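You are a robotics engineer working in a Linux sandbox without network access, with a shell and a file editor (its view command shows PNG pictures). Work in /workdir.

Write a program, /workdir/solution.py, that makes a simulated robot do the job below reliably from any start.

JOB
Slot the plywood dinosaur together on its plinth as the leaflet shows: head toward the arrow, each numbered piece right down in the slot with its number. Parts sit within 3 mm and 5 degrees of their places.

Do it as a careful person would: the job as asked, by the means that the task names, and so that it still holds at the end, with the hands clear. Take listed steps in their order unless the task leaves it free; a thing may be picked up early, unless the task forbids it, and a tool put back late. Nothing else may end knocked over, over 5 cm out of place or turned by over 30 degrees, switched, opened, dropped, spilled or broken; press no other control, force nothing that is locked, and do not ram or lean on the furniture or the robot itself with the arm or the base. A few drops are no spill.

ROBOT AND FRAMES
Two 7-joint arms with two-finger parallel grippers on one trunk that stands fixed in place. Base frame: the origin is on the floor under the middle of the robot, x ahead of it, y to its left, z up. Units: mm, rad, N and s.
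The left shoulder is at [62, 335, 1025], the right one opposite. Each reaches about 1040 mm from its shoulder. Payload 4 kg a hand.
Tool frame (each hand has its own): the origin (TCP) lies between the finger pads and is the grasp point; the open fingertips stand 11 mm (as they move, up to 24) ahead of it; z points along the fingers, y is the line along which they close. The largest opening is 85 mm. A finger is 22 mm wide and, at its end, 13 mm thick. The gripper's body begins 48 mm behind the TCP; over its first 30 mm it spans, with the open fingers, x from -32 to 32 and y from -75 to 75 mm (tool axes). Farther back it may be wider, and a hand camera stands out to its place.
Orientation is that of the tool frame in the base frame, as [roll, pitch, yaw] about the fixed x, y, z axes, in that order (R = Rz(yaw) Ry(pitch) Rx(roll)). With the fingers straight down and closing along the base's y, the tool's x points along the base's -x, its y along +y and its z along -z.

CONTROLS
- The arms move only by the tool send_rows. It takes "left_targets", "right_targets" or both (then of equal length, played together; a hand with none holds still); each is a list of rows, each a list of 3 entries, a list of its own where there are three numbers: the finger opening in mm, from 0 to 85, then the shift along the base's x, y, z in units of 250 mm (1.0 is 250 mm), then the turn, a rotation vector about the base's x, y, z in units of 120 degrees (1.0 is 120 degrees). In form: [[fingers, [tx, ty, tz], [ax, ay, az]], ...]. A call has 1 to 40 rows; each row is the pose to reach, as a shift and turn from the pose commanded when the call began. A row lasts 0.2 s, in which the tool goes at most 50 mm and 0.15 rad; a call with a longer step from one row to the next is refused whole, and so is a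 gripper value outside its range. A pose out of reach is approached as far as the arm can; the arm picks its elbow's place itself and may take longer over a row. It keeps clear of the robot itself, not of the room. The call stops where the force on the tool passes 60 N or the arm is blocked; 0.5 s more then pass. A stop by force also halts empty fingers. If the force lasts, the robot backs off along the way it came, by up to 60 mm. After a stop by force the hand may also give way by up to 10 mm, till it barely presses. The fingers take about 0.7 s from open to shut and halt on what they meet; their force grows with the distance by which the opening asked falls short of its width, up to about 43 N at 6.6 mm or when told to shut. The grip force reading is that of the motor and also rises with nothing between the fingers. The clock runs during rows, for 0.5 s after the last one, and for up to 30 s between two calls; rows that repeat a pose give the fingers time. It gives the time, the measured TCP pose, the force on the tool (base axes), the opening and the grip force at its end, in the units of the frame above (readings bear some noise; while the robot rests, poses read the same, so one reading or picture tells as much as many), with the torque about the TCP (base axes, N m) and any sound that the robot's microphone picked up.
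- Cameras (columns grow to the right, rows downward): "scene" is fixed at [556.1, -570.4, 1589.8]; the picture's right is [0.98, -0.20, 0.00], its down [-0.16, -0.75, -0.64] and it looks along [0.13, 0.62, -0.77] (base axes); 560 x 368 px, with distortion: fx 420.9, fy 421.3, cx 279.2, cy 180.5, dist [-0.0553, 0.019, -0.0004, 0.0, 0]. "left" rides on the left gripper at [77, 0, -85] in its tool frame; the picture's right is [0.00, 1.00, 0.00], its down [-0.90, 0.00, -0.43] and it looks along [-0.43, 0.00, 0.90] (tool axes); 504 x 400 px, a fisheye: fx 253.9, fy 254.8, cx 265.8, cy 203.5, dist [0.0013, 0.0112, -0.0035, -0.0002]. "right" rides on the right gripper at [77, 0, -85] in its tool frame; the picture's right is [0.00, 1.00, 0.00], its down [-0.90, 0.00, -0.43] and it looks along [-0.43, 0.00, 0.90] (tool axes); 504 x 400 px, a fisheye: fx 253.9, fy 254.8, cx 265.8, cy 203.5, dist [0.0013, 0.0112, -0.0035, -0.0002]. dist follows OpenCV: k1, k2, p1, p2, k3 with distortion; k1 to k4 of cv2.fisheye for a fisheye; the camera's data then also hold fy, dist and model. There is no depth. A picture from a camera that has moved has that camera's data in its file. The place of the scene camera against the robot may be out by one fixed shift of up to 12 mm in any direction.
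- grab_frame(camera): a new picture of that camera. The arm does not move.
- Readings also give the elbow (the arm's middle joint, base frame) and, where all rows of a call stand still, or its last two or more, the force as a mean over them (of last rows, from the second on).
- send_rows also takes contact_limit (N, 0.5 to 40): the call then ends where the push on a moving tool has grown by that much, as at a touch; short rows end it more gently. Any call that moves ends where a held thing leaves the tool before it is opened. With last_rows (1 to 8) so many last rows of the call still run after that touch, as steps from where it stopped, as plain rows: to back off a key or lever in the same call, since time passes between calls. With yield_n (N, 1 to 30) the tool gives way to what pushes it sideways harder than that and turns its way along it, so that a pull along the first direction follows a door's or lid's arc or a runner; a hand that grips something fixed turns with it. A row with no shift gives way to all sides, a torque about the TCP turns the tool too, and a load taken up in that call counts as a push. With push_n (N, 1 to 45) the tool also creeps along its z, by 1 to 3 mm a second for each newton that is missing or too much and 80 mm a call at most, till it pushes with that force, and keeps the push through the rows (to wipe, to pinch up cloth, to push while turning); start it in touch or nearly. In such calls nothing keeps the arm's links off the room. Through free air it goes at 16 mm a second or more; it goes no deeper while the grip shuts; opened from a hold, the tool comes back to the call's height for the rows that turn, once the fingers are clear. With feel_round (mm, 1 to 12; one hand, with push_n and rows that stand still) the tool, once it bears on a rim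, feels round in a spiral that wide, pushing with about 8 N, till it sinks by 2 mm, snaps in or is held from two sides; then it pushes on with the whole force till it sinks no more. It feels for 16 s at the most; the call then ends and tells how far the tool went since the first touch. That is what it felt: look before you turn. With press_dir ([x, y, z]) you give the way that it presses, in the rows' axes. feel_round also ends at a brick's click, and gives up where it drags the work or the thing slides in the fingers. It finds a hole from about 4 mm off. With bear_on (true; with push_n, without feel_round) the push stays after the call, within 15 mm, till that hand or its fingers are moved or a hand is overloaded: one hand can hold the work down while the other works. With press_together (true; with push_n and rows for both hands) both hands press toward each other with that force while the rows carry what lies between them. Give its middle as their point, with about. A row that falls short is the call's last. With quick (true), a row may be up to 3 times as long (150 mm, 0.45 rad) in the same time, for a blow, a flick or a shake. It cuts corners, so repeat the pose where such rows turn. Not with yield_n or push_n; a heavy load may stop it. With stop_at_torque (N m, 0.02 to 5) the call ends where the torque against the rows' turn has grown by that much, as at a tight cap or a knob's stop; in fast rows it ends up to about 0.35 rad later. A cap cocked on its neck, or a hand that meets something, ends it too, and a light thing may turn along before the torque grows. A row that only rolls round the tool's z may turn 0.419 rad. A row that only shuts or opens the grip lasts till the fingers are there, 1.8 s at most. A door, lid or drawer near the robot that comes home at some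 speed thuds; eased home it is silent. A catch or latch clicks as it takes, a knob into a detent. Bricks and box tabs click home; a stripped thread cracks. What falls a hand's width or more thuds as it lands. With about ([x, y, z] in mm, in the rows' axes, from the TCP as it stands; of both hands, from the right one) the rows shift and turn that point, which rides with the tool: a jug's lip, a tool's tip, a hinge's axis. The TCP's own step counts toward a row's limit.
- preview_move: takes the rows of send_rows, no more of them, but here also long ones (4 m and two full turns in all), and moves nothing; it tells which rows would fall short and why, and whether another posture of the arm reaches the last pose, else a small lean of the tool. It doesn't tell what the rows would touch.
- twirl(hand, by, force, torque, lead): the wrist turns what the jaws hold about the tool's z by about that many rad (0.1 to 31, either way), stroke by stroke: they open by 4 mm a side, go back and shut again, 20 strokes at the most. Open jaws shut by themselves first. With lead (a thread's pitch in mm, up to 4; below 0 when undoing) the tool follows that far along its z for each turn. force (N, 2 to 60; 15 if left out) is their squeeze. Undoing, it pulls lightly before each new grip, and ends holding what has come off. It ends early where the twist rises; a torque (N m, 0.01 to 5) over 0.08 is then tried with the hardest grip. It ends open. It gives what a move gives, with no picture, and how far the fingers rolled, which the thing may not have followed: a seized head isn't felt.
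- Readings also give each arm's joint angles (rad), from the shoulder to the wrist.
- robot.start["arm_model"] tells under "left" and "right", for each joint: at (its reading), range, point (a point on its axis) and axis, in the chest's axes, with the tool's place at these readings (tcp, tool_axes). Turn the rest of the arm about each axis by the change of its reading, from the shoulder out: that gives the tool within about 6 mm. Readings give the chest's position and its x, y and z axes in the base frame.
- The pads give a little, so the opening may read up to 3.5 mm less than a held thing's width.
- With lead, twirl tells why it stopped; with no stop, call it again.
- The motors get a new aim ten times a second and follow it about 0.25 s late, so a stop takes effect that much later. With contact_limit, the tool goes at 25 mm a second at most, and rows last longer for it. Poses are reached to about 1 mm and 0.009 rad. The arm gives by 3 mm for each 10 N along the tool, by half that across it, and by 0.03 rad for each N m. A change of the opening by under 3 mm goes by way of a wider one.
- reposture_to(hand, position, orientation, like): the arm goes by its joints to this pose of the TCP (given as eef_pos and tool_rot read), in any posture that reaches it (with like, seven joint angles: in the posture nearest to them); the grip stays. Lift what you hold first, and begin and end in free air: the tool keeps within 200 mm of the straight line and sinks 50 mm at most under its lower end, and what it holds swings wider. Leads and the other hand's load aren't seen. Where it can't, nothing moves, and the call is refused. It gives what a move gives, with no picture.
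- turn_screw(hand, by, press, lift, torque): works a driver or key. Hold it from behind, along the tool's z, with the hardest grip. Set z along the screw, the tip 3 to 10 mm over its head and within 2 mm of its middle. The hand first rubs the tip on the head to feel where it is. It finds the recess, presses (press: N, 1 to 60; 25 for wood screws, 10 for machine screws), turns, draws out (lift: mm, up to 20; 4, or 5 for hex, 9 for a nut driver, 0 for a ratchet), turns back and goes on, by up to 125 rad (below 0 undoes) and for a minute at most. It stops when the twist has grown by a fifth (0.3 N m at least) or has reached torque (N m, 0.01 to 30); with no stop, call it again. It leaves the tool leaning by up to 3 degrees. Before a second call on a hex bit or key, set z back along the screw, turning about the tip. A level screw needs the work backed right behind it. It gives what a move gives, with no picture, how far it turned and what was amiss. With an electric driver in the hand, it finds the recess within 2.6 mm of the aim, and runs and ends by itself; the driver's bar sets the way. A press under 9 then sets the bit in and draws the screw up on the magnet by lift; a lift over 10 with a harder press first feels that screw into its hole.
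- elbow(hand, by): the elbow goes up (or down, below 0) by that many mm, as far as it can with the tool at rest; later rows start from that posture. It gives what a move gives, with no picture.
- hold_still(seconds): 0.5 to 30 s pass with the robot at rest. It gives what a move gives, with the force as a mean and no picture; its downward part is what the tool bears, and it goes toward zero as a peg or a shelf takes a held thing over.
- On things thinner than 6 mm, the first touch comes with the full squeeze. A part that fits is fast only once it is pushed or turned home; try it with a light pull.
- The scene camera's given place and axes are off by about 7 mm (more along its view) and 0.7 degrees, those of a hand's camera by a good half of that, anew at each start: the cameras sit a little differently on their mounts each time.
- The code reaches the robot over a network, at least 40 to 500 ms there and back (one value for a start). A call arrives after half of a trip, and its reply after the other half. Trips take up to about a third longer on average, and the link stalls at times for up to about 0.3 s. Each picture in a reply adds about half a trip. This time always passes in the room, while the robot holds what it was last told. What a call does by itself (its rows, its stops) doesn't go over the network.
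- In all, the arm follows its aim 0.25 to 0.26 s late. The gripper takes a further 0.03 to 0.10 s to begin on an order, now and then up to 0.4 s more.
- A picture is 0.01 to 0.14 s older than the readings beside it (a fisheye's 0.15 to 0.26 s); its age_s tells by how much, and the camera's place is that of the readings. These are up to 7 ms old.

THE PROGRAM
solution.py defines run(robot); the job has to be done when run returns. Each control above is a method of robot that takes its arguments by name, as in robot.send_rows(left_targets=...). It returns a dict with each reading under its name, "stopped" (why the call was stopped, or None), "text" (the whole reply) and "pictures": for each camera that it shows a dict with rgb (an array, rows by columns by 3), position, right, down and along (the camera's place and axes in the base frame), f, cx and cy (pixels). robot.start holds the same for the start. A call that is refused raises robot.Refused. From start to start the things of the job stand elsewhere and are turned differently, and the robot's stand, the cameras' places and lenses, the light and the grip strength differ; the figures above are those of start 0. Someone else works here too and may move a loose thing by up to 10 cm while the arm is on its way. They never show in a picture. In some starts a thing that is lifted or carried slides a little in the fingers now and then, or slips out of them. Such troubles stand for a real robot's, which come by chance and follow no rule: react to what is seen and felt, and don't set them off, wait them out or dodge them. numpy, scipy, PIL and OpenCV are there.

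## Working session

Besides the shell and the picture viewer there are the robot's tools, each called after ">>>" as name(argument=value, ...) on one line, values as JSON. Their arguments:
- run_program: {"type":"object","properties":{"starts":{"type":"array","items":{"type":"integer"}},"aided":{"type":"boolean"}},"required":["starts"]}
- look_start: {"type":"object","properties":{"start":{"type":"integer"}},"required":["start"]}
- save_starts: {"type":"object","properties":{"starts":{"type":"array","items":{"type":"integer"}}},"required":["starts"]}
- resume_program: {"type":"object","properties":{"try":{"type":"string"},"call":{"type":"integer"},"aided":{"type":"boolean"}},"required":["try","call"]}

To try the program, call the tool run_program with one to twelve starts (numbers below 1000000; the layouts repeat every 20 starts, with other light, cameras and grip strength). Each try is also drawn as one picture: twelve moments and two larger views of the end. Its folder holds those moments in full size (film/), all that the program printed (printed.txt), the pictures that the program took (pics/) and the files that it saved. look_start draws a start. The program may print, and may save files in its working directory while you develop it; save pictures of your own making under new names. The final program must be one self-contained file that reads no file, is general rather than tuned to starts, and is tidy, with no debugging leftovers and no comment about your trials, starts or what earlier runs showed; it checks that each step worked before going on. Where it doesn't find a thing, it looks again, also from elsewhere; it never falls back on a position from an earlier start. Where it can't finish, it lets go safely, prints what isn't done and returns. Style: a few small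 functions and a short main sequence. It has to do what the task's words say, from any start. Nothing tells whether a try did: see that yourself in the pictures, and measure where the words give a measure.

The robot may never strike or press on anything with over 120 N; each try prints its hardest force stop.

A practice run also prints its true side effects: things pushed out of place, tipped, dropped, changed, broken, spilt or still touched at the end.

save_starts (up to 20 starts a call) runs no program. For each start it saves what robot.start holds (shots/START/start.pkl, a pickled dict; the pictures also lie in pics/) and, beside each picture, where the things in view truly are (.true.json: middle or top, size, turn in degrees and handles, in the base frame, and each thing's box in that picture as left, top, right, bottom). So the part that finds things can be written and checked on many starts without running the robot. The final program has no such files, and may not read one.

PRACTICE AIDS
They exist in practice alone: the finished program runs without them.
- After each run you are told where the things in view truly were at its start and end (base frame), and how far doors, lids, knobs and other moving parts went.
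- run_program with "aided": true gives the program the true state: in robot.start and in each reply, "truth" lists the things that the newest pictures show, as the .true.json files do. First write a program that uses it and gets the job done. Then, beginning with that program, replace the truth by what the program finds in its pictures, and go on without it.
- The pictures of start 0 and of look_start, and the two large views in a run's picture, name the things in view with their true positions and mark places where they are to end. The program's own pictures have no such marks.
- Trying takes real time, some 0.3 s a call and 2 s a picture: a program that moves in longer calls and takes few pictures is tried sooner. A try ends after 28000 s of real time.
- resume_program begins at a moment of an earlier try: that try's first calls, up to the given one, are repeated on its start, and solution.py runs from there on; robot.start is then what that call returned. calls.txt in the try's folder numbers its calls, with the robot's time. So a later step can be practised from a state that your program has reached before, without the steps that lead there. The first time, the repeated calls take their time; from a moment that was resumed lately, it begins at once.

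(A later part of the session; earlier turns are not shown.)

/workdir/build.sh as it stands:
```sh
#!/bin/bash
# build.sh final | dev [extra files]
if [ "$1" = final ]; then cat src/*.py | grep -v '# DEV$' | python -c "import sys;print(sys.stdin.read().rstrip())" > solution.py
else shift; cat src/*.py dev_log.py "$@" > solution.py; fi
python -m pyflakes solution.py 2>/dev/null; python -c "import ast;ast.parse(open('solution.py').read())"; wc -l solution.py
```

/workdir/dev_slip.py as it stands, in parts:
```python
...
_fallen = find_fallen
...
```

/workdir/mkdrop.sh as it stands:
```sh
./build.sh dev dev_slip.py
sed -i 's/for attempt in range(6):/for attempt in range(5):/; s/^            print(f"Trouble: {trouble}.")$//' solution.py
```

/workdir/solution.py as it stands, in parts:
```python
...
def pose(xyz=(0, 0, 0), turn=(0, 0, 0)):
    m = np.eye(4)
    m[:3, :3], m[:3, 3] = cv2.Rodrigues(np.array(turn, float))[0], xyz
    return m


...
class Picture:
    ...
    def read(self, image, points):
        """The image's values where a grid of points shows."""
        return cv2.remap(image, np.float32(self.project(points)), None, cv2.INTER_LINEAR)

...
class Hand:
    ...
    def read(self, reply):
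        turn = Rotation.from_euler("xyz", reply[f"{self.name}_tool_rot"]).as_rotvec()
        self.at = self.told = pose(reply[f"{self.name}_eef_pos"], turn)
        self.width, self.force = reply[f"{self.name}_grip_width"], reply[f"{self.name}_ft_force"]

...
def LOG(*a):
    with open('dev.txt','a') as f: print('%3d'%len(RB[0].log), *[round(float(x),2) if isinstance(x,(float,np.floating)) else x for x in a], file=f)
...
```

```bash
cd /workdir && cat src/d_hands.py src/e_setup.py src/f_piece.py
```

```text
# ---------------------------------------------------------------- the hands

TABLE = 740
CLEAR = TABLE + 280
UPRIGHT = (0, 0.7, 0, 1.5, 0, 0.9, 0)
SIDELONG = (0, 1, 0.45, 1.4, 1.7, -1.5, 0.7)
ELBOW_OUT = (-1.6, 1.1, -0.6, 1.7, -0.9, 1.3, -2.2)
PALM = Slab([(-75, -48), (-75, -250), (75, -250), (75, -48)], 70)
CAMERA = Slab([(30, -72), (30, -130), (100, -130), (100, -72)], 100)


class Trouble(Exception):
    """A step that didn't work."""


def aim(point, heading, tilt=0.0):
    """The tool at this point, its camera toward the heading and its fingers tilted that way from straight down."""
    return shift(*point) @ spin(z=heading) @ spin(y=-tilt) @ spin(x=pi)


def view(point, away, heading, tilt, roll=0.0):
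    """The tool's pose for its camera to see this point, clear of the fingers, along the line that aim() gives."""
    return aim(point, heading, tilt) @ spin(z=roll) @ shift(z=-away) @ spin(y=radians(10)) @ shift(-77, 0, 85)


def fingertip(width):
    """How far the fingertips stand ahead of the TCP at this opening."""
    return (57 ** 2 - (width / 2 - 6) ** 2) ** 0.5 - 32.7


def gripper(at, width):
    """The gripper as slabs with their poses, a little larger than it is."""
    gap, tip, at = width / 2, fingertip(width), at @ spin(z=pi / 2) @ spin(x=pi / 2)
    finger = Slab([(gap - 1, tip), (gap - 1, -15), (0, -40), (0, -60),
                   (72, -60), (gap + 30, -25), (gap + 15, -8), (gap + 14, tip)], 26)
    return [(finger, at), (finger, at @ spin(y=pi)), (PALM, at)]


class Hand:
    """An arm with its gripper and camera.

    The tool's pose reads as at and was commanded as told; hold is its pose in the frame of the piece that it has taken.
    """

    def __init__(self, robot, name, side):
        self.robot, self.name, self.shoulder = robot, name, np.array([62, 335 * side, 1025])
        self.opening, self.lens, self.hold, self.other = 85.0, Play(4, 0.007), None, None
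        self.read(robot.start)

    def read(self, reply):
        turn = Rotation.from_euler("xyz", reply[f"{self.name}_tool_rot"]).as_rotvec()
        self.at = self.told = pose(reply[f"{self.name}_eef_pos"], turn)
        self.width, self.force = reply[f"{self.name}_grip_width"], reply[f"{self.name}_ft_force"]

    def move(self, *path, step=45, **options):
        """Sends the tool through these poses; tells whether it was stopped on the way."""
        rows = []
        for start, end in zip([self.told, *path], path):
            count = int(max(distance(start, end) / step, norm(turn_of(end @ inv(start))) / 0.14)) + 1
            for part in range(1, count + 1):
                at = between(start, end, part / count)
                rows.append([self.opening, ((place_of(at) - place_of(self.told)) / 250).tolist(),
                             (turn_of(at @ inv(self.told)) / radians(120)).tolist()])
        reply = self.robot.send_rows(**{f"{self.name}_targets": rows + rows[-1:]}, **options)
        self.read(reply)
        if not reply["stopped"] and distance(self.at, path[-1]) < 3:
            self.told = between(path[-1], self.at, 0.5)
        return bool(reply["stopped"])

    def go(self, *path, within=5.0, **options):
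        """Like move, through free air: the tool has to arrive, and corrects itself till it is that near."""
        for _ in range(8):
            if self.move(*path, **options):
                raise Trouble(f"the {self.name} hand was stopped on its way")
            if distance(self.at, path[-1]) < within:
                return
            path = path[-1:]
        if distance(self.at, path[-1]) > 5:
            raise Trouble(f"the {self.name} hand didn't get to its place")

    def strain(self, *poses):
        """By how much the wrist would be too far from the shoulder, or too near it, at the worst of these poses."""
        spans = [norm(apply(at, (0, 0, -310)) - self.shoulder) for at in poses]
        return max(0, max(spans) - 712, 260 - min(spans))

    def leaned(self, at):
        """This pose, with the wrist leaned toward or from the shoulder as far as it takes to reach it."""
        axis = unit(np.cross(self.shoulder - place_of(at), at[:3, 2]))
        leans = sorted(0.02 * np.arange(-39, 40), key=abs)
        return min((turned(at, lean * axis) for lean in leans), key=self.strain)

    def rise(self):
        if place_of(self.at)[2] < CLEAR - 20:
            self.go(self.leaned(raised(self.told, CLEAR)))

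    def swing(self, goal, posture):
        """Goes by the joints into the posture most like this one; where no way is found, it starts from nearer."""
        angles = Rotation.from_matrix(goal[:3, :3]).as_euler("xyz")
        for _ in range(5):
            try:
                self.read(self.robot.reposture_to(hand=self.name, position=place_of(goal).tolist(),
                                                  orientation=angles.tolist(), like=list(posture)))
                break
            except self.robot.Refused:
                self.move(self.leaned(between(self.told, goal, 0.35)))
        else:
            self.go(goal)
        if distance(self.at, goal) > 20:
            raise Trouble(f"the {self.name} hand didn't get across")

    def travel(self, goal, posture=UPRIGHT):
        """Goes up, across, and down to the goal."""
        self.rise()
        self.swing(self.leaned(raised(goal, CLEAR)), posture)
        self.go(goal)

    def park(self):
        """Goes out of the way; with a piece in the fingers it stays over the table."""
        home = aim((620 if self.holds() else 500, 1.2 * self.shoulder[1], CLEAR), 0)
        if distance(self.at, home) > 5:
            self.travel(home)

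    def grip(self, opening):
        """Sets the fingers, with the arm at rest."""
        self.opening = float(opening)
        self.read(self.robot.send_rows(**{f"{self.name}_targets": [[self.opening, [0, 0, 0], [0, 0, 0]]] * 2}))

    def holds(self):
        """Whether the fingers are shut on a piece's faces."""
        return self.opening == 0 and 4 < self.width < 8

    def look(self):
        data = self.robot.grab_frame(camera=self.name)["pictures"][self.name]
        return Picture(data, self.lens, gripper(self.at, self.width) + gripper(self.other.at, self.other.width))


# ---------------------------------------------------------------- the plinth

def overview(hand, y):
    hand.travel(aim((560, y, CLEAR), 0, radians(20)))
    return hand.look()


class Model:
    """The plinth's pose as last seen, and the pieces that are in it."""

    def __init__(self):
        self.at, self.built = None, []

    def things(self, base):
        """The plinth and its pieces as fit() takes them; base is the chain to the model's pose."""
        play = (0.4, 0.3, 0.7), (0.015, 0.004, 0.008)
        pieces = [(piece.slab, [*base, piece.seat, Play(*play)]) for piece in self.built]
        return [(PLINTH, [*base, shift(z=-PLINTH.thick / 2)]), *pieces]

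    def slabs(self):
        return [(slab, resolve(chain)) for slab, chain in self.things([self.at])]

    def find(self, hand, near):
        """Finds the model from above, round this y; once its pieces hide the arrow, it keeps its rough heading."""
        turns = [turn for turn in headings(0, 357) if not self.built or turn[:, 0] @ self.at[:, 0] > 0]
        finds = []
        for y in (near, near - 120, near + 80):
            picture, plane = overview(hand, y), shift(660, y, TABLE + PLINTH.thick / 2)
            guesses = best(search(picture, PLINTH, plane, (200, 240), turns, 2), 12)
            bases = [[at @ shift(z=PLINTH.thick / 2), Play((4, 4, 0), (0, 0, 0.05))] for _, at in guesses]
            finds += [(fit([picture], self.things(base)).mean(), resolve(base)) for base in bases]
            share, at = best(finds, 1)[0]
            LOG("plinth", share, place_of(at), np.degrees(heading_of(at)))  # DEV
            if share > 0.4:
                break
        if share < 0.3:
            raise Trouble("the plinth isn't in sight")
        self.at = at


def upright_over(plinth, point):
    """The tool straight down over this point of the plinth, its fingers in line with it."""
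    return aim(apply(plinth, point), heading_of(plinth) % pi - pi / 2)


def hover(hand, plinth, at):
    """Goes high over this pose of the tool; tells whether the plinth still lies where it was seen."""
    hand.go(hand.leaned(shift(z=130) @ at))
    share, at = refine(hand.look(), PLINTH, [plinth @ shift(z=-PLINTH.thick / 2)], ((4, 4, 0), (0, 0, 0.05)))
    LOG("  still there", share, place_of(at))  # DEV
    return share > 0.25


def drag_plinth(hand, plinth, goal):
    """Slides the plinth to this place with the open fingertips pressed on it."""
    top, way = upright_over(plinth, (0, 0, 11)), shift(*(goal - place_of(plinth))[:2])
    hand.opening = 85.0
    if hover(hand, plinth, top):
        hand.go(shift(z=8) @ top)
        if hand.move(shift(z=-8) @ top, step=3, contact_limit=5):
            hand.move(hand.told, hand.told, push_n=15)
            hand.move(way @ hand.told, step=20, push_n=15)
        hand.move(shift(z=60) @ hand.told)


def turn_plinth(hand, plinth, angle):
    """Turns the plinth by about this angle, pushing one end of a long side round the other end."""
    def swung(end, part):
        return plinth @ shift(x=-70 * end) @ spin(z=angle * part) @ shift(x=70 * end) @ inv(plinth)

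    end = min((1, -1), key=lambda end: apply(swung(end, 1), place_of(plinth)) @ [0.3, 1, 0])
    side = -end * np.sign(angle)
    touch, clear = (upright_over(plinth, (60 * end, side * y, 14)) for y in (63, 80))
    hand.opening = 0.0
    if hover(hand, plinth, clear):
        hand.go(hand.leaned(shift(z=20) @ clear))
        if not hand.move(hand.leaned(clear), step=5, contact_limit=6):
            hand.move(*[hand.leaned(swung(end, part) @ touch) for part in np.linspace(0, 1, 11)], step=12)
            hand.move(hand.leaned(swung(end, 1) @ clear))
        hand.move(hand.leaned(shift(z=60) @ hand.told))


def bring_plinth(hand, model, rack):
    """Brings the plinth beside the rack, where both hands reach every slot."""
    goal = rack.at @ shift(-51, -286, PLINTH.thick - RACK.thick) @ spin(z=radians(228))
    clearing = apply(rack.at, (-45, -320, 0))
    for _ in range(16):
        model.find(hand, clearing[1])
        angle = turn_of(goal @ inv(model.at))[2]
        if abs(angle) < radians(5) and distance(model.at, goal) < 10:
            return
        if abs(angle) < radians(5):
            drag_plinth(hand, model.at, place_of(goal))
        elif norm(place_of(model.at) - clearing) > 30:
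            drag_plinth(hand, model.at, clearing)
        else:
            turn_plinth(hand, model.at, np.clip(angle, -1.1, 1.1))
    raise Trouble("the plinth wouldn't come to the working place")


def calibrate(hand, model, heading):
    """Finds how the hand's camera sits on its mount, from four looks at the plinth."""
    pictures, hand.opening, hand.lens = [], 85.0, Play(4, 0.007)
    for turn, roll in [(0, 90), (-45, 0), (45, 0), (0, -90)]:
        hand.travel(view(place_of(model.at), 230, heading + radians(turn), radians(30), radians(roll)))
        pictures.append(hand.look())
    base = [model.at, Play((6, 6, 2), (0, 0, 0.03))]
    share = fit(pictures, model.things(base), (24, 16, 12, 8, 5, 3, 2, 1.5))[0]
    LOG("calibrate", share, place_of(resolve(base)), hand.lens.x * hand.lens.spread * [1, 1, 1, 1000, 1000, 1000])  # DEV
    if share < 0.45:
        raise Trouble("the plinth isn't where it was seen")
    model.at, hand.lens = resolve(base), resolve([hand.lens])


# ---------------------------------------------------------------- the rack

class Rack:
    """The blue rack's pose, and those of the pieces that stand in its grooves."""

    def __init__(self):
        self.at, self.spots = None, {}

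    def find(self, hand):
        for y in (200, 100, 300, 400):
            points, picture = grid(shift(640, y, TABLE + RACK.thick), (300, 450), 2), overview(hand, y)
            redness = picture.read(picture.channels[..., 1], points)
            blue = np.uint8(redness < np.percentile(redness, 75) - 0.48)
            blue = cv2.morphologyEx(blue, cv2.MORPH_OPEN, np.ones((3, 3)))
            blue = cv2.morphologyEx(blue, cv2.MORPH_CLOSE, np.ones((15, 15)))
            for contour in cv2.findContours(blue, cv2.RETR_EXTERNAL, cv2.CHAIN_APPROX_SIMPLE)[0]:
                middle, size, angle = cv2.minAreaRect(np.float32(points[contour[:, 0, 1], contour[:, 0, 0], :2]))
                if np.allclose(sorted(size), 2 * RACK.high[:2], atol=20):
                    self.at = shift(*middle, TABLE + RACK.thick) @ spin(z=radians((angle + 45) % 90 - 45))
                    LOG("rack", place_of(self.at), heading_of(self.at))  # DEV
                    return
        raise Trouble("the rack isn't in sight")

    def view(self, point):
        return view(point, 220, heading_of(self.at), radians(40), pi / 2)

    def standing(self, picture, piece, at):
        """How well a piece that stands in a groove about here fits the picture, and its pose."""
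        foot, block = raised(at, place_of(self.at)[2] - 9), (RACK, self.at @ shift(z=-RACK.thick / 2))
        return refine(picture, piece.slab, [foot], ((3, 0.7, 1.5), (0.015, 0.005, 0.005)), [block])

    def survey(self, hand, pieces):
        """Finds these pieces in the grooves by their shapes."""
        self.find(hand)
        hand.opening, spots = 26.0, {}
        hand.travel(self.view(apply(self.at, (-56, 110, 25))))
        guesses = {piece: [] for piece in pieces}
        for x, y in [(-56, 110), (-56, 0), (-56, -110), (56, -110), (56, 0), (56, 110)]:
            hand.go(self.view(apply(self.at, (x, y, 25))))
            picture = hand.look()
            for piece, groove in product(pieces, (x - 28, x + 28)):
                plane = self.at @ shift(groove, y, -9) @ spin(z=-pi / 2) @ spin(x=pi / 2)
                guesses[piece] += [(*hit, picture) for hit in search(picture, piece.slab, plane, (70, 6), [shift()])]
        fits = [(*self.standing(picture, piece, at), piece)
                for piece in pieces for _, at, picture in best(guesses[piece], 4)]
        for share, at, piece in best(fits, len(fits)):
            if share > piece.sure and piece not in spots and all(distance(at, taken) > 25 for taken in spots.values()):
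                self.spots[piece] = spots[piece] = at
                LOG("  survey", piece.name, round(share, 2), place_of(at))  # DEV

    def locate(self, hand, piece):
        """A fresh look at the piece where it last stood, or now leans; gives its pose, or None if it isn't there."""
        if piece in self.spots:
            spot, hand.opening = self.spots[piece], 26.0
            hand.travel(self.view(apply(spot, (0, 30, 0))))
            picture, leans = hand.look(), [spin(x=radians(angle)) for angle in (-11, 0, 11)]
            guesses = [spot, *[at for _, at in search(picture, piece.slab, spot, (25, 1), leans)]]
            share, at = best([self.standing(picture, piece, at) for at in guesses], 1)[0]
            LOG("  stands", share, place_of(at), at[2, 2], TRUE(piece.slab))  # DEV
            if share > piece.sure:
                return at


# ---------------------------------------------------------------- one piece

CARRY = TABLE + 155
HOVER = 35


def grip_on(piece, tilt):
    """The tool's pose in the piece's frame; the spine is held from its tail's side."""
    side = spin(y=pi) if piece is SPINE else np.eye(4)
    return shift(*piece.tips) @ side @ spin(z=tilt) @ spin(x=pi / 2) @ shift(z=-24)


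def over_top(piece):
    """The shift, in the piece's frame, that takes the fingertips from their place on it to well over its top."""
    return shift(y=piece.slab.high[1] - piece.tips[1] + 20)


def choose_grip(hand, model, piece, at):
    """The grip with the least tilt that keeps the piece in reach, both where it is and over its seat."""
    places = [at @ over_top(piece), model.at @ piece.seat @ shift(y=piece.meets + HOVER)]
    grips = [grip_on(piece, tilt) for tilt in radians(np.arange(20, 46, 5))]
    return min(grips, key=lambda grip: hand.strain(*(place @ grip for place in places)))


def take(hand, piece, at, grip, lift=15):
    """Comes in over the piece's top, shuts the fingers on its faces and lifts it a little."""
    opening = hand.opening
    hand.go(at @ grip, step=8, contact_limit=8, within=2)
    hand.grip(0)
    LOG("  picked", piece.name, hand.width, place_of(hand.at) - place_of(at @ grip), np.degrees(turn_of(inv(grip_on(piece, 0)) @ grip)))  # DEV
    if not hand.holds():
        hand.grip(opening)
        raise Trouble(f"the fingers missed the {piece.name}")
    hand.hold = inv(at) @ hand.at
    hand.go(shift(z=lift) @ hand.told, step=8)


def let_go(hand, piece):
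    """Opens the fingers a little, so that the piece slides home between them, and draws back."""
    hand.grip(9.5)
    hand.go(shift(z=8) @ hand.told @ inv(hand.hold) @ over_top(piece) @ hand.hold, step=12)


def watch(hand, model, piece):
    """Sets the idle hand so that its camera sees the piece's face as it goes in."""
    point, heading = apply(model.at @ piece.seat, (0, piece.meets + 28, 0)), heading_of(model.at)
    if piece is SPINE:
        goal, posture = view(point, 230, heading + pi / 2, radians(55), pi / 2), UPRIGHT
    else:
        goal, posture = view(point, 180, heading - radians(160), radians(60), -pi / 2), SIDELONG
    hand.opening = 26.0
    if norm(turn_of(goal @ inv(hand.at))) > 0.2:
        hand.travel(goal @ shift(z=-80), posture)
    if distance(hand.at, goal) > 8:
        hand.go(goal)


def sight(hand, model, piece, expected, out_of_plane):
    """Fits the model, and a piece that may have slid in its own plane, to both hands' pictures.

    Gives the piece's pose, and its seat as its supports really stand.
    """
    own, side = hand.look(), hand.other.look()
    _, near = follow(side, piece.slab, expected, model.slabs())
    loose = [near @ shift(*piece.tips), Play((2, 3, 0.25), (out_of_plane, 0.004, 0.03)), inv(shift(*piece.tips))]
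    own.eye.append(Play(0.6, 0.001))
    side.eye.append(Play(1.5, 0.003))
    base = [model.at, Play((4, 4, 0.5), (0.001, 0.001, 0.02))]
    things = model.things(base)
    *shares, share = fit([own, side], [*things, (piece.slab, loose)], (8, 5, 3, 2, 1.5))
    DEV([own, side], [*things, (piece.slab, loose)])  # DEV
    LOG("  sight", np.array(shares), round(share, 2), "off", place_of(inv(expected) @ resolve(loose)), np.degrees(turn_of(inv(expected) @ resolve(loose))), "model", place_of(inv(model.at) @ resolve(base)))  # DEV
    if np.mean(shares) < 0.25 or share < 0.3:
        raise Trouble(f"the model or the {piece.name} isn't where it should be")
    model.at = resolve(base)
    supports = [] if piece in LEGS else LEGS if piece is SPINE else [SPINE]
    seats = [resolve(chain) @ inv(part.seat) @ piece.seat
             for part, (_, chain) in zip(model.built, things[1:]) if part in supports]
    return resolve(loose), between(seats[0], seats[-1], 0.5) if seats else model.at @ piece.seat


def carry(hand, seat):
    hand.go(hand.leaned(raised(hand.told @ inv(hand.hold), CARRY) @ hand.hold))
    hand.go(hand.leaned(raised(seat, CARRY) @ hand.hold))


def lower(hand, piece, seat):
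    """Lowers the piece in short steps, keeping it in line, till the slots guide it; tells whether it went in."""
    for height in np.linspace(piece.meets + 3, piece.guided, 3 if piece in LEGS else 6):
        for _ in range(6):
            if hand.move(seat @ shift(y=height) @ hand.hold) or hand.force[2] > 4:
                LOG("   blocked", height, place_of(inv(seat) @ hand.at @ inv(hand.hold)), hand.force)  # DEV
                return False
            across, _, along = place_of(inv(seat) @ hand.at @ inv(hand.hold))
            LOG("   step", round(height, 1), place_of(inv(seat) @ hand.at @ inv(hand.hold)), hand.force)  # DEV
            if max(abs(across), abs(along)) < 0.8 or height == piece.guided:
                break
    return True


def insert(hand, model, piece):
    """Lines the held piece up by sight, lowers it into its slot, lets it slide home and draws back; gives its seat.

    It is never pressed down: a push on the head or the tail would lever the spine out of the legs.
    """
    seat = model.at @ piece.seat
    for _ in range(8):
        for height in (HOVER, 4):
            hand.go(seat @ shift(y=piece.meets + height) @ hand.hold, step=15)
            if not hand.holds():
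                raise Trouble(f"the {piece.name} slipped out of the fingers")
            held, seat = sight(hand, model, piece, hand.at @ inv(hand.hold), 0.004)
            hand.hold = inv(held) @ hand.at
        if lower(hand, piece, seat):
            let_go(hand, piece)
            return seat
    raise Trouble(f"the {piece.name} didn't enter its slot")


def find_perched(hand, model, piece):
    """The pose of a piece that may hang on the model: its seat, unless one round about there fits well."""
    pictures, seat, middle = [hand.look(), hand.other.look()], model.at @ piece.seat, shift(*piece.slab.middle)
    guesses = [seat @ shift(0, up, along) @ middle @ spin(x=lean) @ inv(middle)
               for up, along, lean in product((4, 12), range(-12, 13, 6), (-0.7, -0.35, 0, 0.35, 0.7))]
    finds = [settle(pictures, piece.slab, at, model.slabs()[1:]) for at in guesses]
    share, at = best(finds, 1)[0]  # DEV
    LOG("  FOUND perched?", share, apply(at, piece.slab.middle), place_of(inv(seat) @ at), TRUE(piece.slab))  # DEV
    return best([(0.42, seat), *finds], 1)[0][1]


def straighten(hand, model, piece, at, seat):
    """Takes a hanging piece near its top, sets it upright over its slot and lets go; a pull could lift the model."""
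    off, top = inv(seat) @ at, shift(y=piece.tips[1] + 10)
    lean = turn_of(off)[0]
    at = at @ top @ spin(x=np.clip(lean, -0.25, 0.25) - lean) @ inv(top)
    grip, hand.opening = shift(y=5) @ choose_grip(hand, model, piece, at), 14.0
    hand.go(at @ over_top(piece) @ grip)
    take(hand, piece, at, grip, 0)
    hand.go(seat @ shift(y=place_of(off)[1] + 1) @ hand.hold, step=3, contact_limit=6, within=1)
    let_go(hand, piece)


def seated(at, seat):
    off = inv(seat) @ at
    LOG("  check", place_of(off), np.degrees(turn_of(off)))  # DEV
    return place_of(off)[1] < 2 and norm(place_of(off)) < 3 and norm(turn_of(off)) < radians(4)


def check_seat(hand, model, piece, seat):
    """Makes sure that the piece is right down."""
    with suppress(Trouble):
        if seated(*sight(hand, model, piece, seat, 0.02)):
            return
    for _ in range(4):
        at, seat = sight(hand, model, piece, find_perched(hand, model, piece), 0.02)
        if seated(at, seat):
            return
        straighten(hand, model, piece, at, seat)
    raise Trouble(f"the {piece.name} didn't go right down")
```

```bash
cd /workdir && cat src/g_fallen.py src/h_job.py; cat dev_slip.py dev_log.py
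```

```text
# ---------------------------------------------------------------- a fallen piece

def resting(slab, turn):
    """The slab turned this way, with its middle over the origin and its lowest corner just above it."""
    at = turn @ shift(*-slab.middle)
    return shift(z=3 - apply(at, slab.outline @ np.eye(2, 3))[:, 2].min()) @ at


def tumble(picture, slab, point, others):
    """Searches round this point for the slab, however it may rest there; gives the best share and its pose."""
    guesses, size = [shift(*point) @ shift(*-slab.middle)], norm(slab.high - slab.middle) ** 0.5
    for count, spread, span, cell, keep in [(6000, 1, 65, 0.5, 8), (200, 0.1, 12, 0.25, 1)]:
        changes, found = spread * Rotation.random(count, 0).as_rotvec(), []
        for at in guesses:
            plane, turn = shift(*apply(at, slab.middle)[:2], TABLE + 8), spin(*turn_of(at))
            poses = [resting(slab, spin(*change) @ turn) for change in changes]
            found += best(search(picture, slab, plane, (span, span), poses, cell * size, others), keep)
        guesses = [at for _, at in found]
    return best([settle([picture], slab, at, others) for at in guesses], 1)[0]


def look_down(hand, point, inward, tilt, away):
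    """A picture of this point of the table, the line of sight turned inward and tilted by so many degrees."""
    hand.other.park()
    hand.opening, heading = 85.0, -np.sign(hand.shoulder[1]) * radians(inward)
    hand.travel(hand.leaned(view((*point, TABLE), away, heading, radians(tilt))))
    return hand.look()


def find_fallen(bench, slab, others):
    """Searches the table strip by strip, from several sides; a find has to hold in two more pictures."""
    strips = [(bench.left, y) for y in (0, -120, 120, 240, -240)] + [(bench.right, y) for y in (-240, -360, -480, -120)]
    finds = [(0.35, None)]
    for (inward, *slant), (hand, y) in product([(25, 25, 310), (85, 35, 340), (0, 45, 280)], strips):
        y += place_of(bench.rack.at)[1]
        picture = look_down(hand, (640, y), inward, *slant)
        share, at = best([tumble(picture, slab, (x, y, TABLE), others) for x in (560, 670, 780)], 1)[0]
        LOG("  tumble", hand.name, y, inward, share, apply(at, slab.middle), at[2, :3])  # DEV
        if share > 0.3:
            pictures = [look_down(hand, (640, y), inward + turn, *slant) for turn in (-25, 30)]
            finds.append(settle([picture, *pictures], slab, at, others))
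            share, at = finds[-1]  # DEV
            DEV([picture, *pictures], [(slab, [at])])  # DEV
            if share > 0.3: LOG("  FOUND?", share, apply(at, slab.middle), at[2, :3], TRUE(slab))  # DEV
            if finds[-1][0] > 0.55:
                break
    return best(finds, 1)[0][1]


def table_edge(hand, y):
    """The x at which the table's wood begins."""
    picture, points = look_down(hand, (520, y), 0, 0, 280), grid(shift(490, y, TABLE), (60, 130), 0.5)
    return points[0, np.argmax(np.gradient(np.median(picture.read(picture.channels[..., 1], points), 0))), 0]


def obstacles(bench, slabs):
    """Points on the edges of these slabs, and just under the tops of the table, the rack and the plinth."""
    table = shift(*place_of(slabs[-1][1])[:2], TABLE)
    tops = [grid(table, (130, 130), 5), grid(bench.rack.at, RACK.high[:2], 5), grid(bench.model.at, (90, 50), 5)]
    return np.vstack([apply(at, slab.rim[0]) for slab, at in slabs] + [top.reshape(-1, 3) - (0, 0, 3) for top in tops])


def has_room(at, opening, points):
    """Whether the gripper and its camera pass all these points on their way in to this pose."""
    parts, ahead = [*gripper(at, opening), (CAMERA, at @ spin(x=pi / 2))], apply(at, (0, 0, 3000))
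    return not any(part.hides(apply(inv(place), ahead), apply(inv(place), points)).any() for part, place in parts)


def handy(hand, *poses):
    """Whether the hand reaches these poses from above, without turning its camera back toward the robot."""
    return all(at[2, 2] < -0.6 < at[0, 0] for at in poses) and hand.strain(*poses) < 15


def pinches(slab):
    """Ways to take the slab between two opposite edges, from over its back: (flaw, width, the tool's pose on it)."""
    for (a, out_a), (b, out_b) in product(list(zip(*slab.rim))[::2], repeat=2):
        width, way, middle = norm(b - a), unit(b - a), (a + b) / 2
        skew = 1 - min(-way @ out_a, way @ out_b)
        if 8 < width < 72 and skew < 0.03:
            jaws = pose(middle, (0, 0, np.arctan2(-way[0], way[1])))
            for offset, lean in product((-8, 0, 8), (-0.5, -0.25, 0, 0.25, 0.5)):
                flaw = 600 * skew + abs(offset) + 0.2 * width + 0.3 * norm(middle - slab.middle)
                yield flaw, width, jaws @ spin(y=lean) @ shift(offset, 0, 3 - fingertip(width))


def clasps(slab):
    """Ways to take the slab by its faces, anywhere round its edge: (flaw, width, the tool's pose on it)."""
    for (point, out), turn, side in product(list(zip(*slab.rim))[::2], (-0.6, -0.3, 0, 0.3, 0.6), (0, pi)):
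        jaws = pose(point, (0, 0, np.arctan2(-out[0], out[1]) + turn)) @ spin(y=side) @ spin(x=pi / 2)
        for lean in (0, -0.2, 0.2):
            flaw = 0.5 * norm(apply(jaws, (0, 0, 30)) - slab.middle) + 150 * abs(lean)
            yield flaw, slab.thick, jaws @ shift(z=8) @ spin(x=lean) @ shift(z=7 - fingertip(slab.thick))


def choose_pinch(bench, slab, ways, places, points):
    """The hand, width and pinch that take the slab most easily from the first of these places to the last, or None."""
    def repeats(pinch):
        return sum(distance(pinch, earlier) < 15 for earlier in bench.pinches)

    def effort(option):
        hand, (flaw, _, pinch) = option
        poses, in_sight = [at @ pinch for at in places], apply(inv(pinch), slab.middle)[0]
        return flaw + 30 * repeats(pinch) + 3 * hand.strain(*poses) + 200 * poses[0][2, 2] - 0.1 * in_sight

    ways = [(flaw, width, pinch) for flaw, width, pinch in ways if repeats(pinch) < 2]
    for hand, (_, width, pinch) in sorted(product((bench.left, bench.right), ways), key=effort):
        poses = [at @ pinch for at in places]
        if handy(hand, *poses) and all(has_room(at, width + gap, points) for at in poses for gap in (14, 4)):
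            bench.pinches.append(pinch)
            LOG("  pinch", hand.name, width, poses[0][:3, 2], pinch[:3, 2], apply(pinch, (0, 0, 21)), hand.strain(*poses))  # DEV
            return hand, width, pinch


def pinch_up(piece, at, hand, width, pinch):
    """Comes down on the piece, shuts the fingers on it and lifts it."""
    hand.other.park()
    hand.opening = width + 14
    hand.travel(hand.leaned(at @ pinch @ shift(z=-80)))
    hand.go(at @ pinch @ shift(z=-10), step=8, contact_limit=6, within=1.5)
    hand.move(at @ pinch, step=4, contact_limit=6)
    hand.grip(0)
    LOG("  pinched", hand.width, place_of(inv(at @ pinch) @ hand.at), hand.force)  # DEV
    if abs(hand.width - width) > 5:
        hand.grip(width + 14)
        raise Trouble(f"the fingers missed the {piece.name}")
    hand.hold = inv(at) @ hand.at
    hand.go(hand.leaned(hand.told @ shift(z=-40)), step=10)


def lay_down(hand, piece, goal):
    """Looks how the piece sits in the pinch, and lays it flat at the goal."""
    hand.travel(shift(z=30) @ goal @ hand.hold)
    share, held = follow(hand.look(), piece.slab, hand.at @ inv(hand.hold))
    LOG("  in pinch", share, place_of(hand.hold @ inv(hand.at) @ held), np.degrees(turn_of(hand.hold @ inv(hand.at) @ held)))  # DEV
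    if share > 0.3:
        hand.hold = inv(held) @ hand.at
    hand.go(shift(z=6) @ goal @ hand.hold, step=8, contact_limit=6, within=1.5)
    hand.move(goal @ hand.hold, step=3, contact_limit=4)
    LOG("  laid", hand.width, place_of(inv(goal @ hand.hold) @ hand.at), hand.force)  # DEV
    hand.grip(hand.width + 10)
    hand.park()
    SNAP(hand)  # DEV
    LOG("  lies", apply(goal, piece.slab.middle), TRUE(piece.slab))  # DEV


def take_level(hand, piece, at):
    """Takes the piece at the table's edge by its faces, with the tool level and the fingers clear of the table."""
    grip = shift(y=max(0, piece.slab.balance + 15 - piece.tips[1])) @ grip_on(piece, radians(42))
    away, hand.opening = shift(-20, 380, 250) @ at @ grip, 26.0
    hand.swing(away, ELBOW_OUT)
    try:
        hand.go(at @ grip @ shift(z=-35))
        take(hand, piece, at, grip)
    finally:
        hand.move(hand.told @ shift(z=-35), away, aim((500, 400, CLEAR), pi / 2))


def take_standing(bench, piece, found, points):
    """Takes the piece as it would from its groove, if it stands so that this can be done; tells whether it did."""
    hand = bench.left
    for opening, at in product((26.0, 12.0), (found, found @ spin(y=pi))):
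        grip = choose_grip(hand, bench.model, piece, at)
        over = at @ over_top(piece) @ grip
        if handy(hand, over, at @ grip) and has_room(at @ grip, opening, points):
            hand.other.park()
            hand.opening = opening
            hand.travel(over)
            take(hand, piece, at, grip)
            return True
    return False


def take_lying(bench, piece, at, points):
    """Lays the piece with its top out over the table's edge, and takes it from there; tells whether it could."""
    goal = aim((table_edge(bench.left, 180) + 5 + piece.slab.balance, 180, TABLE + 3), -pi / 2)
    choice = choose_pinch(bench, piece.slab, pinches(piece.slab), [at, goal], points)
    if choice:
        pinch_up(piece, at, *choice)
        lay_down(choice[0], piece, goal)
        take_level(bench.left, piece, goal)
    return bool(choice)


def take_anyhow(bench, piece, at, points):
    choice = choose_pinch(bench, piece.slab, [*pinches(piece.slab), *clasps(piece.slab)], [at], points)
    if choice:
        pinch_up(piece, at, *choice)


def set_down(hand, rack, slabs):
    """Sets what the hand has down aslant, as far from these slabs as can be, and lets it sink onto its face."""
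    edges = np.vstack([apply(at, [*slab.rim[0], slab.middle]) for slab, at in slabs])
    spots = grid(rack.at @ shift(10, -150), (60, 260), 20).reshape(-1, 3)
    goals = [aim(spot, 0) @ spin(x=-0.35 * np.sign(hand.shoulder[1])) for spot in spots]
    goal = max(goals, key=lambda goal: norm((edges - place_of(goal))[:, :2], axis=1).min() - 5 * hand.strain(goal))
    hand.travel(shift(z=140) @ goal)
    hand.move(goal, step=10, contact_limit=3)
    LOG("  pinch tip", place_of(goal), place_of(hand.at), goal[:3, 2], hand.width)  # DEV
    hand.grip(hand.width + 18)
    hand.go(hand.told @ shift(z=-80), step=15)


def recover(bench, piece):
    """Takes up a piece that is in no groove, however it stands or lies; tells whether it was found.

    One that can't be taken well as it rests is set down anew for the next attempt.
    """
    racked = [other for other in bench.missing() if other is not piece and other in bench.rack.spots]
    others = bench.model.slabs() + [(other.slab, bench.rack.spots[other]) for other in racked]
    found = find_fallen(bench, piece.slab, others[1:])
    if found is None:
        return False
    at = found if found[2, 2] < 0 else found @ spin(y=pi)
    points = obstacles(bench, [*others[1:], (piece.slab, at)])
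    try:
        if not take_standing(bench, piece, at, points) and not take_lying(bench, piece, at, points):
            take_anyhow(bench, piece, at, points)
            raise Trouble(f"the fallen {piece.name} can't be taken well as it rests")
    except Trouble:
        for hand in (bench.left, bench.right):
            if hand.opening == 0 and hand.width > 4:
                set_down(hand, bench.rack, others)
        raise
    bench.left.park()
    return True


# ---------------------------------------------------------------- the job

class Bench:
    """The two hands, the rack, the model, and the pinches that have been tried on fallen pieces."""

    def __init__(self, robot):
        self.left, self.right = Hand(robot, "left", 1), Hand(robot, "right", -1)
        self.left.other, self.right.other = self.right, self.left
        self.rack, self.model, self.pinches = Rack(), Model(), []

    def missing(self):
        return [piece for piece in KIT if piece not in self.model.built]

    def clear(self):
        for step in (self.left.rise, self.right.rise, self.right.park, self.left.park):
            step()


def set_up(bench):
    """Gets to know the cameras, puts the plinth in its working place and finds the pieces in the rack."""
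    left, right, rack, model = bench.left, bench.right, bench.rack, bench.model
    right.park()
    rack.find(left)
    left.park()
    model.find(right, place_of(rack.at)[1] - 320)
    calibrate(right, model, radians(30))
    bring_plinth(right, model, rack)
    right.park()
    calibrate(left, model, radians(-42))
    rack.survey(left, KIT)


def fetch(bench, hand, piece):
    """Takes the piece from its groove, or from wherever else it has got to; tells whether it was found."""
    left, rack, model = bench.left, bench.rack, bench.model
    at = rack.locate(left, piece)
    if at is None:
        rack.survey(left, bench.missing())
        at = rack.locate(left, piece)
    if at is None:
        return piece is not SPINE and recover(bench, piece)
    if hand is left:
        watch(bench.right, model, piece)
    else:
        left.park()
    lean = np.arcsin(at[2, 2])
    upright, hand.opening = at @ spin(x=lean), max(26.0, 14 + 2 * abs(lean) * piece.slab.high[1])
    grip = choose_grip(hand, model, piece, upright)
    hand.travel(upright @ over_top(piece) @ grip)
    take(hand, piece, upright, grip)
    return True


def build_in(bench, piece):
    """Fetches the piece, slots it in and checks its seat; one that is nowhere else may have landed on the model."""
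    LOG(piece.name)  # DEV
    hand, model = bench.right if piece is SPINE else bench.left, bench.model
    seat = model.at @ piece.seat
    if hand.holds() or fetch(bench, hand, piece):
        carry(hand, seat)
        watch(hand.other, model, piece)
        seat = insert(hand, model, piece)
    else:
        bench.clear()
        hand.opening = 9.5
        hand.travel(seat @ shift(y=15) @ over_top(piece) @ choose_grip(hand, model, piece, seat))
        watch(hand.other, model, piece)
    check_seat(hand, model, piece, seat)
    model.built.append(piece)


def inspect(bench):
    """Looks at the finished model from three sides; a piece that isn't seen in its place counts as not done."""
    model, pictures = bench.model, []
    bench.clear()
    for hand, heading in [(bench.right, 100), (bench.right, 30), (bench.left, -42)]:
        hand.travel(view(apply(model.at, (0, 0, 60)), 240, radians(heading), radians(35)))
        pictures.append(hand.look())
        hand.park()
    things = model.things([model.at, Play((4, 4, 0.5), (0.001, 0.001, 0.02))])
    shares = fit(pictures, things)[1:]
    DEV(pictures, things)  # DEV
    LOG("inspect", shares)  # DEV
    model.built = [piece for piece, share in zip(model.built, shares) if share > 0.2]


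def regain(bench):
    """Takes the hands clear and finds the model anew; a plinth that is still bare is brought back to its place."""
    bench.clear()
    hand, model = bench.left if bench.right.holds() else bench.right, bench.model
    if model.built:
        model.find(hand, place_of(model.at)[1])
    elif bench.rack.spots:
        bring_plinth(hand, model, bench.rack)
    hand.park()


def insist(bench, step, *arguments):
    """Runs a step, and after any trouble starts it again."""
    for attempt in range(8):
        try:
            if attempt:
                regain(bench)
            return step(bench, *arguments)
        except Exception as trouble:
            LOG("TROUBLE", repr(trouble)[8:])  # DEV
            if not isinstance(trouble, Trouble): LOG("BUG", __import__("traceback").format_exc())  # DEV
            print(f"Trouble: {trouble}.")
    raise Trouble("the same step went wrong eight times")


def put_back(bench):
    """Parks the hands, and sets a piece that is still in one of them back into its groove."""
    bench.clear()
    for hand in (bench.left, bench.right):
        if hand.holds():
            spot = bench.rack.spots[bench.missing()[0]] @ hand.hold
            hand.travel(shift(z=40) @ spot)
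            hand.move(spot, step=5, contact_limit=4)
            hand.grip(12)
            hand.park()


def run(robot):
    bench = Bench(robot)
    try:
        insist(bench, set_up)
        for piece in KIT:
            insist(bench, build_in, piece)
        insist(bench, inspect)
    except Trouble as trouble:
        print(f"Giving up: {trouble}.")
        with suppress(Trouble):
            insist(bench, put_back)
    missing = ", ".join(piece.name for piece in bench.missing())
    print(f"Not in place: {missing}." if missing else "The dinosaur is complete.")


_carry = carry
RNG = [None]; DONE = set(); FORCE = [False]
def carry(hand, seat):
    k = len(BENCH[0].model.built) + len(SKIPPED)
    rng = RNG[0]; skip = k in DONE or rng.random() > (PDROP if k > 2 else PLEGS if k < 2 else 0)
    DONE.add(k)
    if skip: return _carry(hand, seat)
    up = hand.leaned(raised(hand.told @ inv(hand.hold), CARRY) @ hand.hold); over = hand.leaned(raised(seat, CARRY) @ hand.hold)
    u = rng.uniform(*URANGE)
    if u < 1: hand.go(between(hand.told, up, u))
    elif u < 2: hand.go(up); hand.go(between(up, over, u - 1))
    else: hand.go(up); hand.go(over); hand.go(between(over, seat @ shift(y=KIT[k].meets + 10) @ hand.hold, u - 2))
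    FORCE[0] = rng.random() < PFORCE
    LOG('DROP', KIT[k].name, u, place_of(hand.at), FORCE[0])
    if u > 2:
        hand.go(hand.told @ inv(hand.hold) @ pose((rng.normal(0, 1), 0, rng.choice([-1, 1]) * rng.uniform(2, 8))) @ hand.hold)
    if u < 1:
        hand.go(hand.told @ inv(hand.hold) @ pose((rng.normal(0, 5), 0, rng.choice([-1, 1]) * rng.uniform(4, 10)), rng.normal(0, 0.1, 3)) @ hand.hold)
    hand.grip(30); hand.move(shift(z=60) @ hand.told); hand.grip(0)
    raise Trouble('')
PFORCE, PDROP, PLEGS, URANGE = 0, 0.3, 1, (0.03, 0.3)
_standing, _lying, _tip, _tumble = take_standing, take_lying, take_anyhow, tumble
def take_standing(*a): return not FORCE[0] and _standing(*a)
def take_lying(*a): return not FORCE[0] and _lying(*a)
def take_anyhow(*a):
    FORCE[0] = False
    return _tip(*a)
def tumble(picture, slab, point, others):
    t = TRUE(slab)
    if t is None or max(abs(np.subtract(t[1], point)[:2])) > 100: return 0, shift(*point)
    return _tumble(picture, slab, point, others)
BENCH = [None]; SKIPPED = []
def _run(robot):
    RNG[0] = np.random.default_rng(int(robot.start['pictures']['scene']['rgb'].sum()))
    BENCH[0] = bench = Bench(robot)
    bench.missing = lambda: [p for p in KIT if p not in bench.model.built and p not in SKIPPED]
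    insist(bench, set_up)
    LOG('LENS', bench.left.lens.tolist(), bench.right.lens.tolist())
    for piece in KIT:
        bench.pinches = []
        try: insist(bench, build_in, piece)
        except Trouble:
            robot.grab_frame(camera='scene'); LOG('FAILED', piece.name, TRUE(piece.slab)); SKIPPED.append(piece); bench.clear()
            if len(SKIPPED) > 1 or bench.left.holds() or KIT.index(piece) < 3: return
    print([p.name for p in SKIPPED])

_fallen = find_fallen
def find_fallen(bench, slab, others):
    RB[0].grab_frame(camera='scene')
    t = TRUE(slab)
    if t is not None and t[1][2] > 812 or (t is not None and t[2] < 10 and norm(np.subtract(t[1], place_of(bench.model.at))[:2]) < 80): return None
    return _fallen(bench, slab, others)


import pickle
np.set_printoptions(suppress=True, linewidth=220, precision=2)
RB=[None]
def LOG(*a):
    with open('dev.txt','a') as f: print('%3d'%len(RB[0].log), *[round(float(x),2) if isinstance(x,(float,np.floating)) else x for x in a], file=f)
class Logged:
    def __init__(s, robot):
        s.r, s.log, s.start, s.Refused = robot, [], robot.start, robot.Refused
    def __getattr__(s, name):
        def call(**kw):
            try:
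                o = getattr(s.r, name)(**kw)
            except s.Refused as e:
                s.log.append((name, kw, str(e))); LOG('   REFUSED', name, e); raise
            s.log.append((name, kw, o))
            for l in o['text'].split('\n'):
                if any(w in l for w in ('reach', 'sound', 'heard', 'thud', 'click')): LOG('   !', l[:200])
            if o['stopped']: LOG('   STOP', o['stopped'][:110])
            return o
        return call
_run = run
def run(robot):
    RB[0] = robot = Logged(robot)
    try:
        _run(robot)
        robot.grab_frame(camera='scene')
    except Abort:
        print('ABORT')
    finally:
        pickle.dump((robot.start, [(n, kw, {k: v for k, v in o.items() if k != 'pictures'} if isinstance(o, dict) else o) for n, kw, o in robot.log]), open('log.pkl', 'wb'))
class Abort(Exception): pass
def LOST(left, right, rack, piece):
    LOG('LOST', piece.name)
    RB[0].grab_frame(camera='scene')
    for dy in (0, -200): overview(left, place_of(rack.at)[1] + dy)
    raise Abort
def DEV(pictures, things):
    ims=[]
    slabs=[(s,resolve(c)) for s,c in things]
    for pic in pictures:
        im=cv2.resize(pic.data['rgb'],None,fx=2,fy=2,interpolation=cv2.INTER_CUBIC)
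        for k,(s,at) in enumerate(slabs):
            p,pull,miss,w=pic.match(s,at,[*slabs[:k],*slabs[k+1:]],1.5)
            if not len(p): continue
            for q,m,ww in zip((pic.project(p)+.5)*2-.5,miss,w):
                cv2.circle(im,tuple(np.int32(q*4)),3,(0,255,0) if abs(m)<.8 and ww>.3 else (255,0,0),-1,cv2.LINE_AA,2)
        ims.append(im)
    cv2.imwrite(f'fit{len(RB[0].log):02d}.jpg',np.hstack(ims)[...,::-1],[cv2.IMWRITE_JPEG_QUALITY,88])
NAMES={'fore leg piece':'fore legs','hind leg piece':'hind legs','dinosaur spine':'spine','horn piece':'horns','neck frill':'frill'}
def TRUE(slab):
    piece = next(p for p in KIT if p.slab is slab)
    for n, kw, o in RB[0].log[::-1][:6]:
        for t in (o.get('truth') or []) if isinstance(o, dict) else []:
            if piece.name.startswith(NAMES.get(t['name'], t['name'])): return 'true', t.get('centre'), t.get('tilt')
def SNAP(hand):
    if 'truth' in RB[0].start: RB[0].grab_frame(camera='scene'); hand.look()
```

```bash
cd /workdir && cp dev_slip.py old/dev_slip_v10.py && python - <<'E'
s=open('dev_slip.py').read()
s=s.replace("""pose((rng.normal(0, 5), 0, rng.choice([-1, 1]) * rng.uniform(4, 10)), rng.normal(0, 0.1, 3))""","""pose((rng.normal(0, 3), 0, rng.normal(0, 2.5)), rng.normal(0, 0.06, 3))""")
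s=s.replace("0, 0.3, 1, (0.03, 0.3)","0, 0.35, 1, (0.0, 0.12)")
s=s.replace("    return _fallen(bench, slab, others)","""    if t is None or t[1][2] < 700: LOG('FAILED gone', t); raise Abort
    found = _fallen(bench, slab, others)
    if found is None: LOG('FAILED unseen', t); raise Abort
    return found
class Abort(BaseException): pass""")
open('dev_slip.py','w').write(s)
E
sed -i 's/range(6):\/for attempt in range(5)/range(8):\/for attempt in range(5)/' mkdrop.sh; cat mkdrop.sh; ./mkdrop.sh; grep -n "for attempt" solution.py
```

```text
./build.sh dev dev_slip.py
sed -i 's/for attempt in range(8):/for attempt in range(5):/; s/^            print(f"Trouble: {trouble}.")$//' solution.py
1363 solution.py
1211:    for attempt in range(5):
```

>>> run_program(starts=[72,62,44], aided=true)

```text
start 72: the program ran to its end; ended at 2183 s after 1022 calls; force stops 0; side effects: none; picture: runs/042_start72/film.png
truly, at the start (base frame, mm): model plinth middle [656.0, -92.0, 749.0], turned 50.0 degrees; fore leg piece middle [755.0, 229.0, 790.0], turned -90.0 degrees; hind leg piece middle [755.0, 117.0, 790.0], turned -90.0 degrees; dinosaur spine middle [643.0, 225.0, 772.0], turned -90.0 degrees; horn piece middle [699.0, 196.0, 779.0], turned -90.0 degrees; neck frill middle [755.0, 343.0, 780.0], turned -90.0 degrees; shoulder rib middle [587.0, 109.0, 776.0], turned -90.0 degrees; chest rib middle [699.0, 347.0, 781.0], turned -90.0 degrees; belly rib middle [699.0, 111.0, 785.0], turned -90.0 degrees; flank rib middle [587.0, 347.0, 778.0], turned -90.0 degrees; loin rib middle [587.0, 255.0, 773.0], turned -90.0 degrees; large tail bone middle [699.0, 257.0, 769.0], turned -90.0 degrees; small tail bone middle [587.0, 183.0, 767.0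], turned -90.0 degrees; green plug middle [562.0, 516.0, 746.0], turned 180.0 degrees; blue plug middle [605.0, 538.0, 746.0], turned 180.0 degrees; yellow plug middle [691.0, 506.0, 746.0], turned 180.0 degrees
truly, at the end (base frame, mm): model plinth middle [621.0, -62.0, 749.0], turned -132.0 degrees; fore leg piece middle [663.0, -16.0, 789.0], turned 138.0 degrees; hind leg piece middle [579.0, -109.0, 789.0], turned -42.0 degrees; dinosaur spine middle [620.0, -63.0, 824.0], turned -132.0 degrees; horn piece middle [694.0, 19.0, 846.0], turned -42.0 degrees; neck frill middle [679.0, 2.0, 842.0], turned -42.0 degrees; shoulder rib middle [649.0, -31.0, 830.0], turned -42.0 degrees; chest rib middle [635.0, -47.0, 828.0], turned -42.0 degrees; belly rib middle [621.0, -62.0, 826.0], turned -42.0 degrees; flank rib middle [607.0, -78.0, 831.0], turned -42.0 degrees; loin rib middle [593.0, -93.0, 833.0], turned -42.0 degrees; large tail bone middle [563.0, -127.0, 826.0], turned -42.0 degrees; small tail bone middle [548.0, -143.0, 821.0], turned -42.0 degrees; plywood dinosaur leaflet middle [885.0, 82.0, 873.0], turned -92.0 degrees; planet gear middle [681.0, -385.0, 747.0], turned -83.0 degrees; planet gear middle [596.0, -380.0, 747.0], turned -90.0 degrees
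[]

start 62: the program ran to its end; ended at 2316 s after 985 calls; force stops 0; side effects: none; picture: runs/042_start62/film.png
truly, at the start (base frame, mm): model plinth middle [706.0, -144.0, 749.0], turned 62.0 degrees; fore leg piece middle [755.0, 229.0, 790.0], turned -90.0 degrees; hind leg piece middle [755.0, 117.0, 790.0], turned -90.0 degrees; dinosaur spine middle [643.0, 225.0, 772.0], turned -90.0 degrees; horn piece middle [699.0, 196.0, 779.0], turned -90.0 degrees; neck frill middle [755.0, 343.0, 780.0], turned -90.0 degrees; shoulder rib middle [587.0, 109.0, 776.0], turned -90.0 degrees; chest rib middle [699.0, 347.0, 781.0], turned -90.0 degrees; belly rib middle [699.0, 111.0, 785.0], turned -90.0 degrees; flank rib middle [587.0, 347.0, 778.0], turned -90.0 degrees; loin rib middle [587.0, 255.0, 773.0], turned -90.0 degrees; large tail bone middle [699.0, 257.0, 769.0], turned -90.0 degrees; small tail bone middle [587.0, 183.0, 767.0], turned -90.0 degrees; green plug middle [562.0, 516.0, 746.0], turned 180.0 degrees; blue plug middle [605.0, 538.0, 746.0], turned 180.0 degrees; planet gear middle [596.0, -380.0, 747.0], turned -90.0 degrees
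truly, at the end (base frame, mm): model plinth middle [632.0, -78.0, 749.0], turned -144.0 degrees; fore leg piece middle [683.0, -42.0, 789.0], turned -54.0 degrees; hind leg piece middle [581.0, -115.0, 789.0], turned -54.0 degrees; dinosaur spine middle [631.0, -79.0, 824.0], turned -144.0 degrees; horn piece middle [720.0, -15.0, 846.0], turned -54.0 degrees; neck frill middle [703.0, -27.0, 842.0], turned -54.0 degrees; shoulder rib middle [668.0, 46.0, 757.0], turned -57.0 degrees; chest rib middle [649.0, -66.0, 828.0], turned -54.0 degrees; belly rib middle [632.0, -78.0, 826.0], turned -54.0 degrees; flank rib middle [615.0, -91.0, 831.0], turned -54.0 degrees; loin rib middle [598.0, -103.0, 833.0], turned -54.0 degrees; large tail bone middle [561.0, -129.0, 826.0], turned -54.0 degrees; small tail bone middle [543.0, -142.0, 821.0], turned -54.0 degrees; plywood dinosaur leaflet middle [969.0, 12.0, 873.0], turned -96.0 degrees; planet gear middle [596.0, -380.0, 747.0], turned -90.0 degrees
['shoulder rib (3)']

start 44: the program ran to its end; ended at 1525 s after 782 calls; force stops 0; side effects: none; picture: runs/042_start44/film.png
truly, at the start (base frame, mm): model plinth middle [733.0, -311.0, 749.0], turned -168.0 degrees; fore leg piece middle [755.0, 79.0, 790.0], turned -90.0 degrees; hind leg piece middle [755.0, -33.0, 790.0], turned -90.0 degrees; dinosaur spine middle [643.0, 75.0, 772.0], turned -90.0 degrees; horn piece middle [699.0, 46.0, 779.0], turned -90.0 degrees; neck frill middle [755.0, 193.0, 780.0], turned -90.0 degrees; shoulder rib middle [587.0, -41.0, 776.0], turned -90.0 degrees; chest rib middle [699.0, 197.0, 781.0], turned -90.0 degrees; belly rib middle [699.0, -39.0, 785.0], turned -90.0 degrees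; flank rib middle [587.0, 197.0, 778.0], turned -90.0 degrees; loin rib middle [587.0, 105.0, 773.0], turned -90.0 degrees; large tail bone middle [699.0, 107.0, 769.0], turned -90.0 degrees; small tail bone middle [587.0, 33.0, 767.0], turned -90.0 degrees; planet gear middle [596.0, -530.0, 747.0], turned -90.0 degrees; green plug middle [562.0, 366.0, 746.0], turned 180.0 degrees; planet gear middle [681.0, -535.0, 747.0], turned -83.0 degrees
truly, at the end (base frame, mm): model plinth middle [625.0, -209.0, 749.0], turned -133.0 degrees; fore leg piece middle [668.0, -163.0, 789.0], turned -43.0 degrees; hind leg piece middle [581.0, -254.0, 789.0], turned -43.0 degrees; dinosaur spine middle [624.0, -209.0, 824.0], turned -134.0 degrees; horn piece middle [700.0, -130.0, 846.0], turned -44.0 degrees; neck frill middle [685.0, -146.0, 842.0], turned -44.0 degrees; shoulder rib middle [654.0, -178.0, 830.0], turned -44.0 degrees; chest rib middle [640.0, -193.0, 828.0], turned -43.0 degrees; belly rib middle [625.0, -209.0, 826.0], turned -44.0 degrees; flank rib middle [611.0, -224.0, 831.0], turned -44.0 degrees; loin rib middle [596.0, -239.0, 833.0], turned -44.0 degrees; large tail bone middle [565.0, -271.0, 826.0], turned 136.0 degrees; small tail bone middle [550.0, -287.0, 821.0], turned -46.0 degrees; plywood dinosaur leaflet middle [976.0, -253.0, 873.0], turned -88.0 degrees; planet gear middle [596.0, -530.0, 747.0], turned -90.0 degrees
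[]
```

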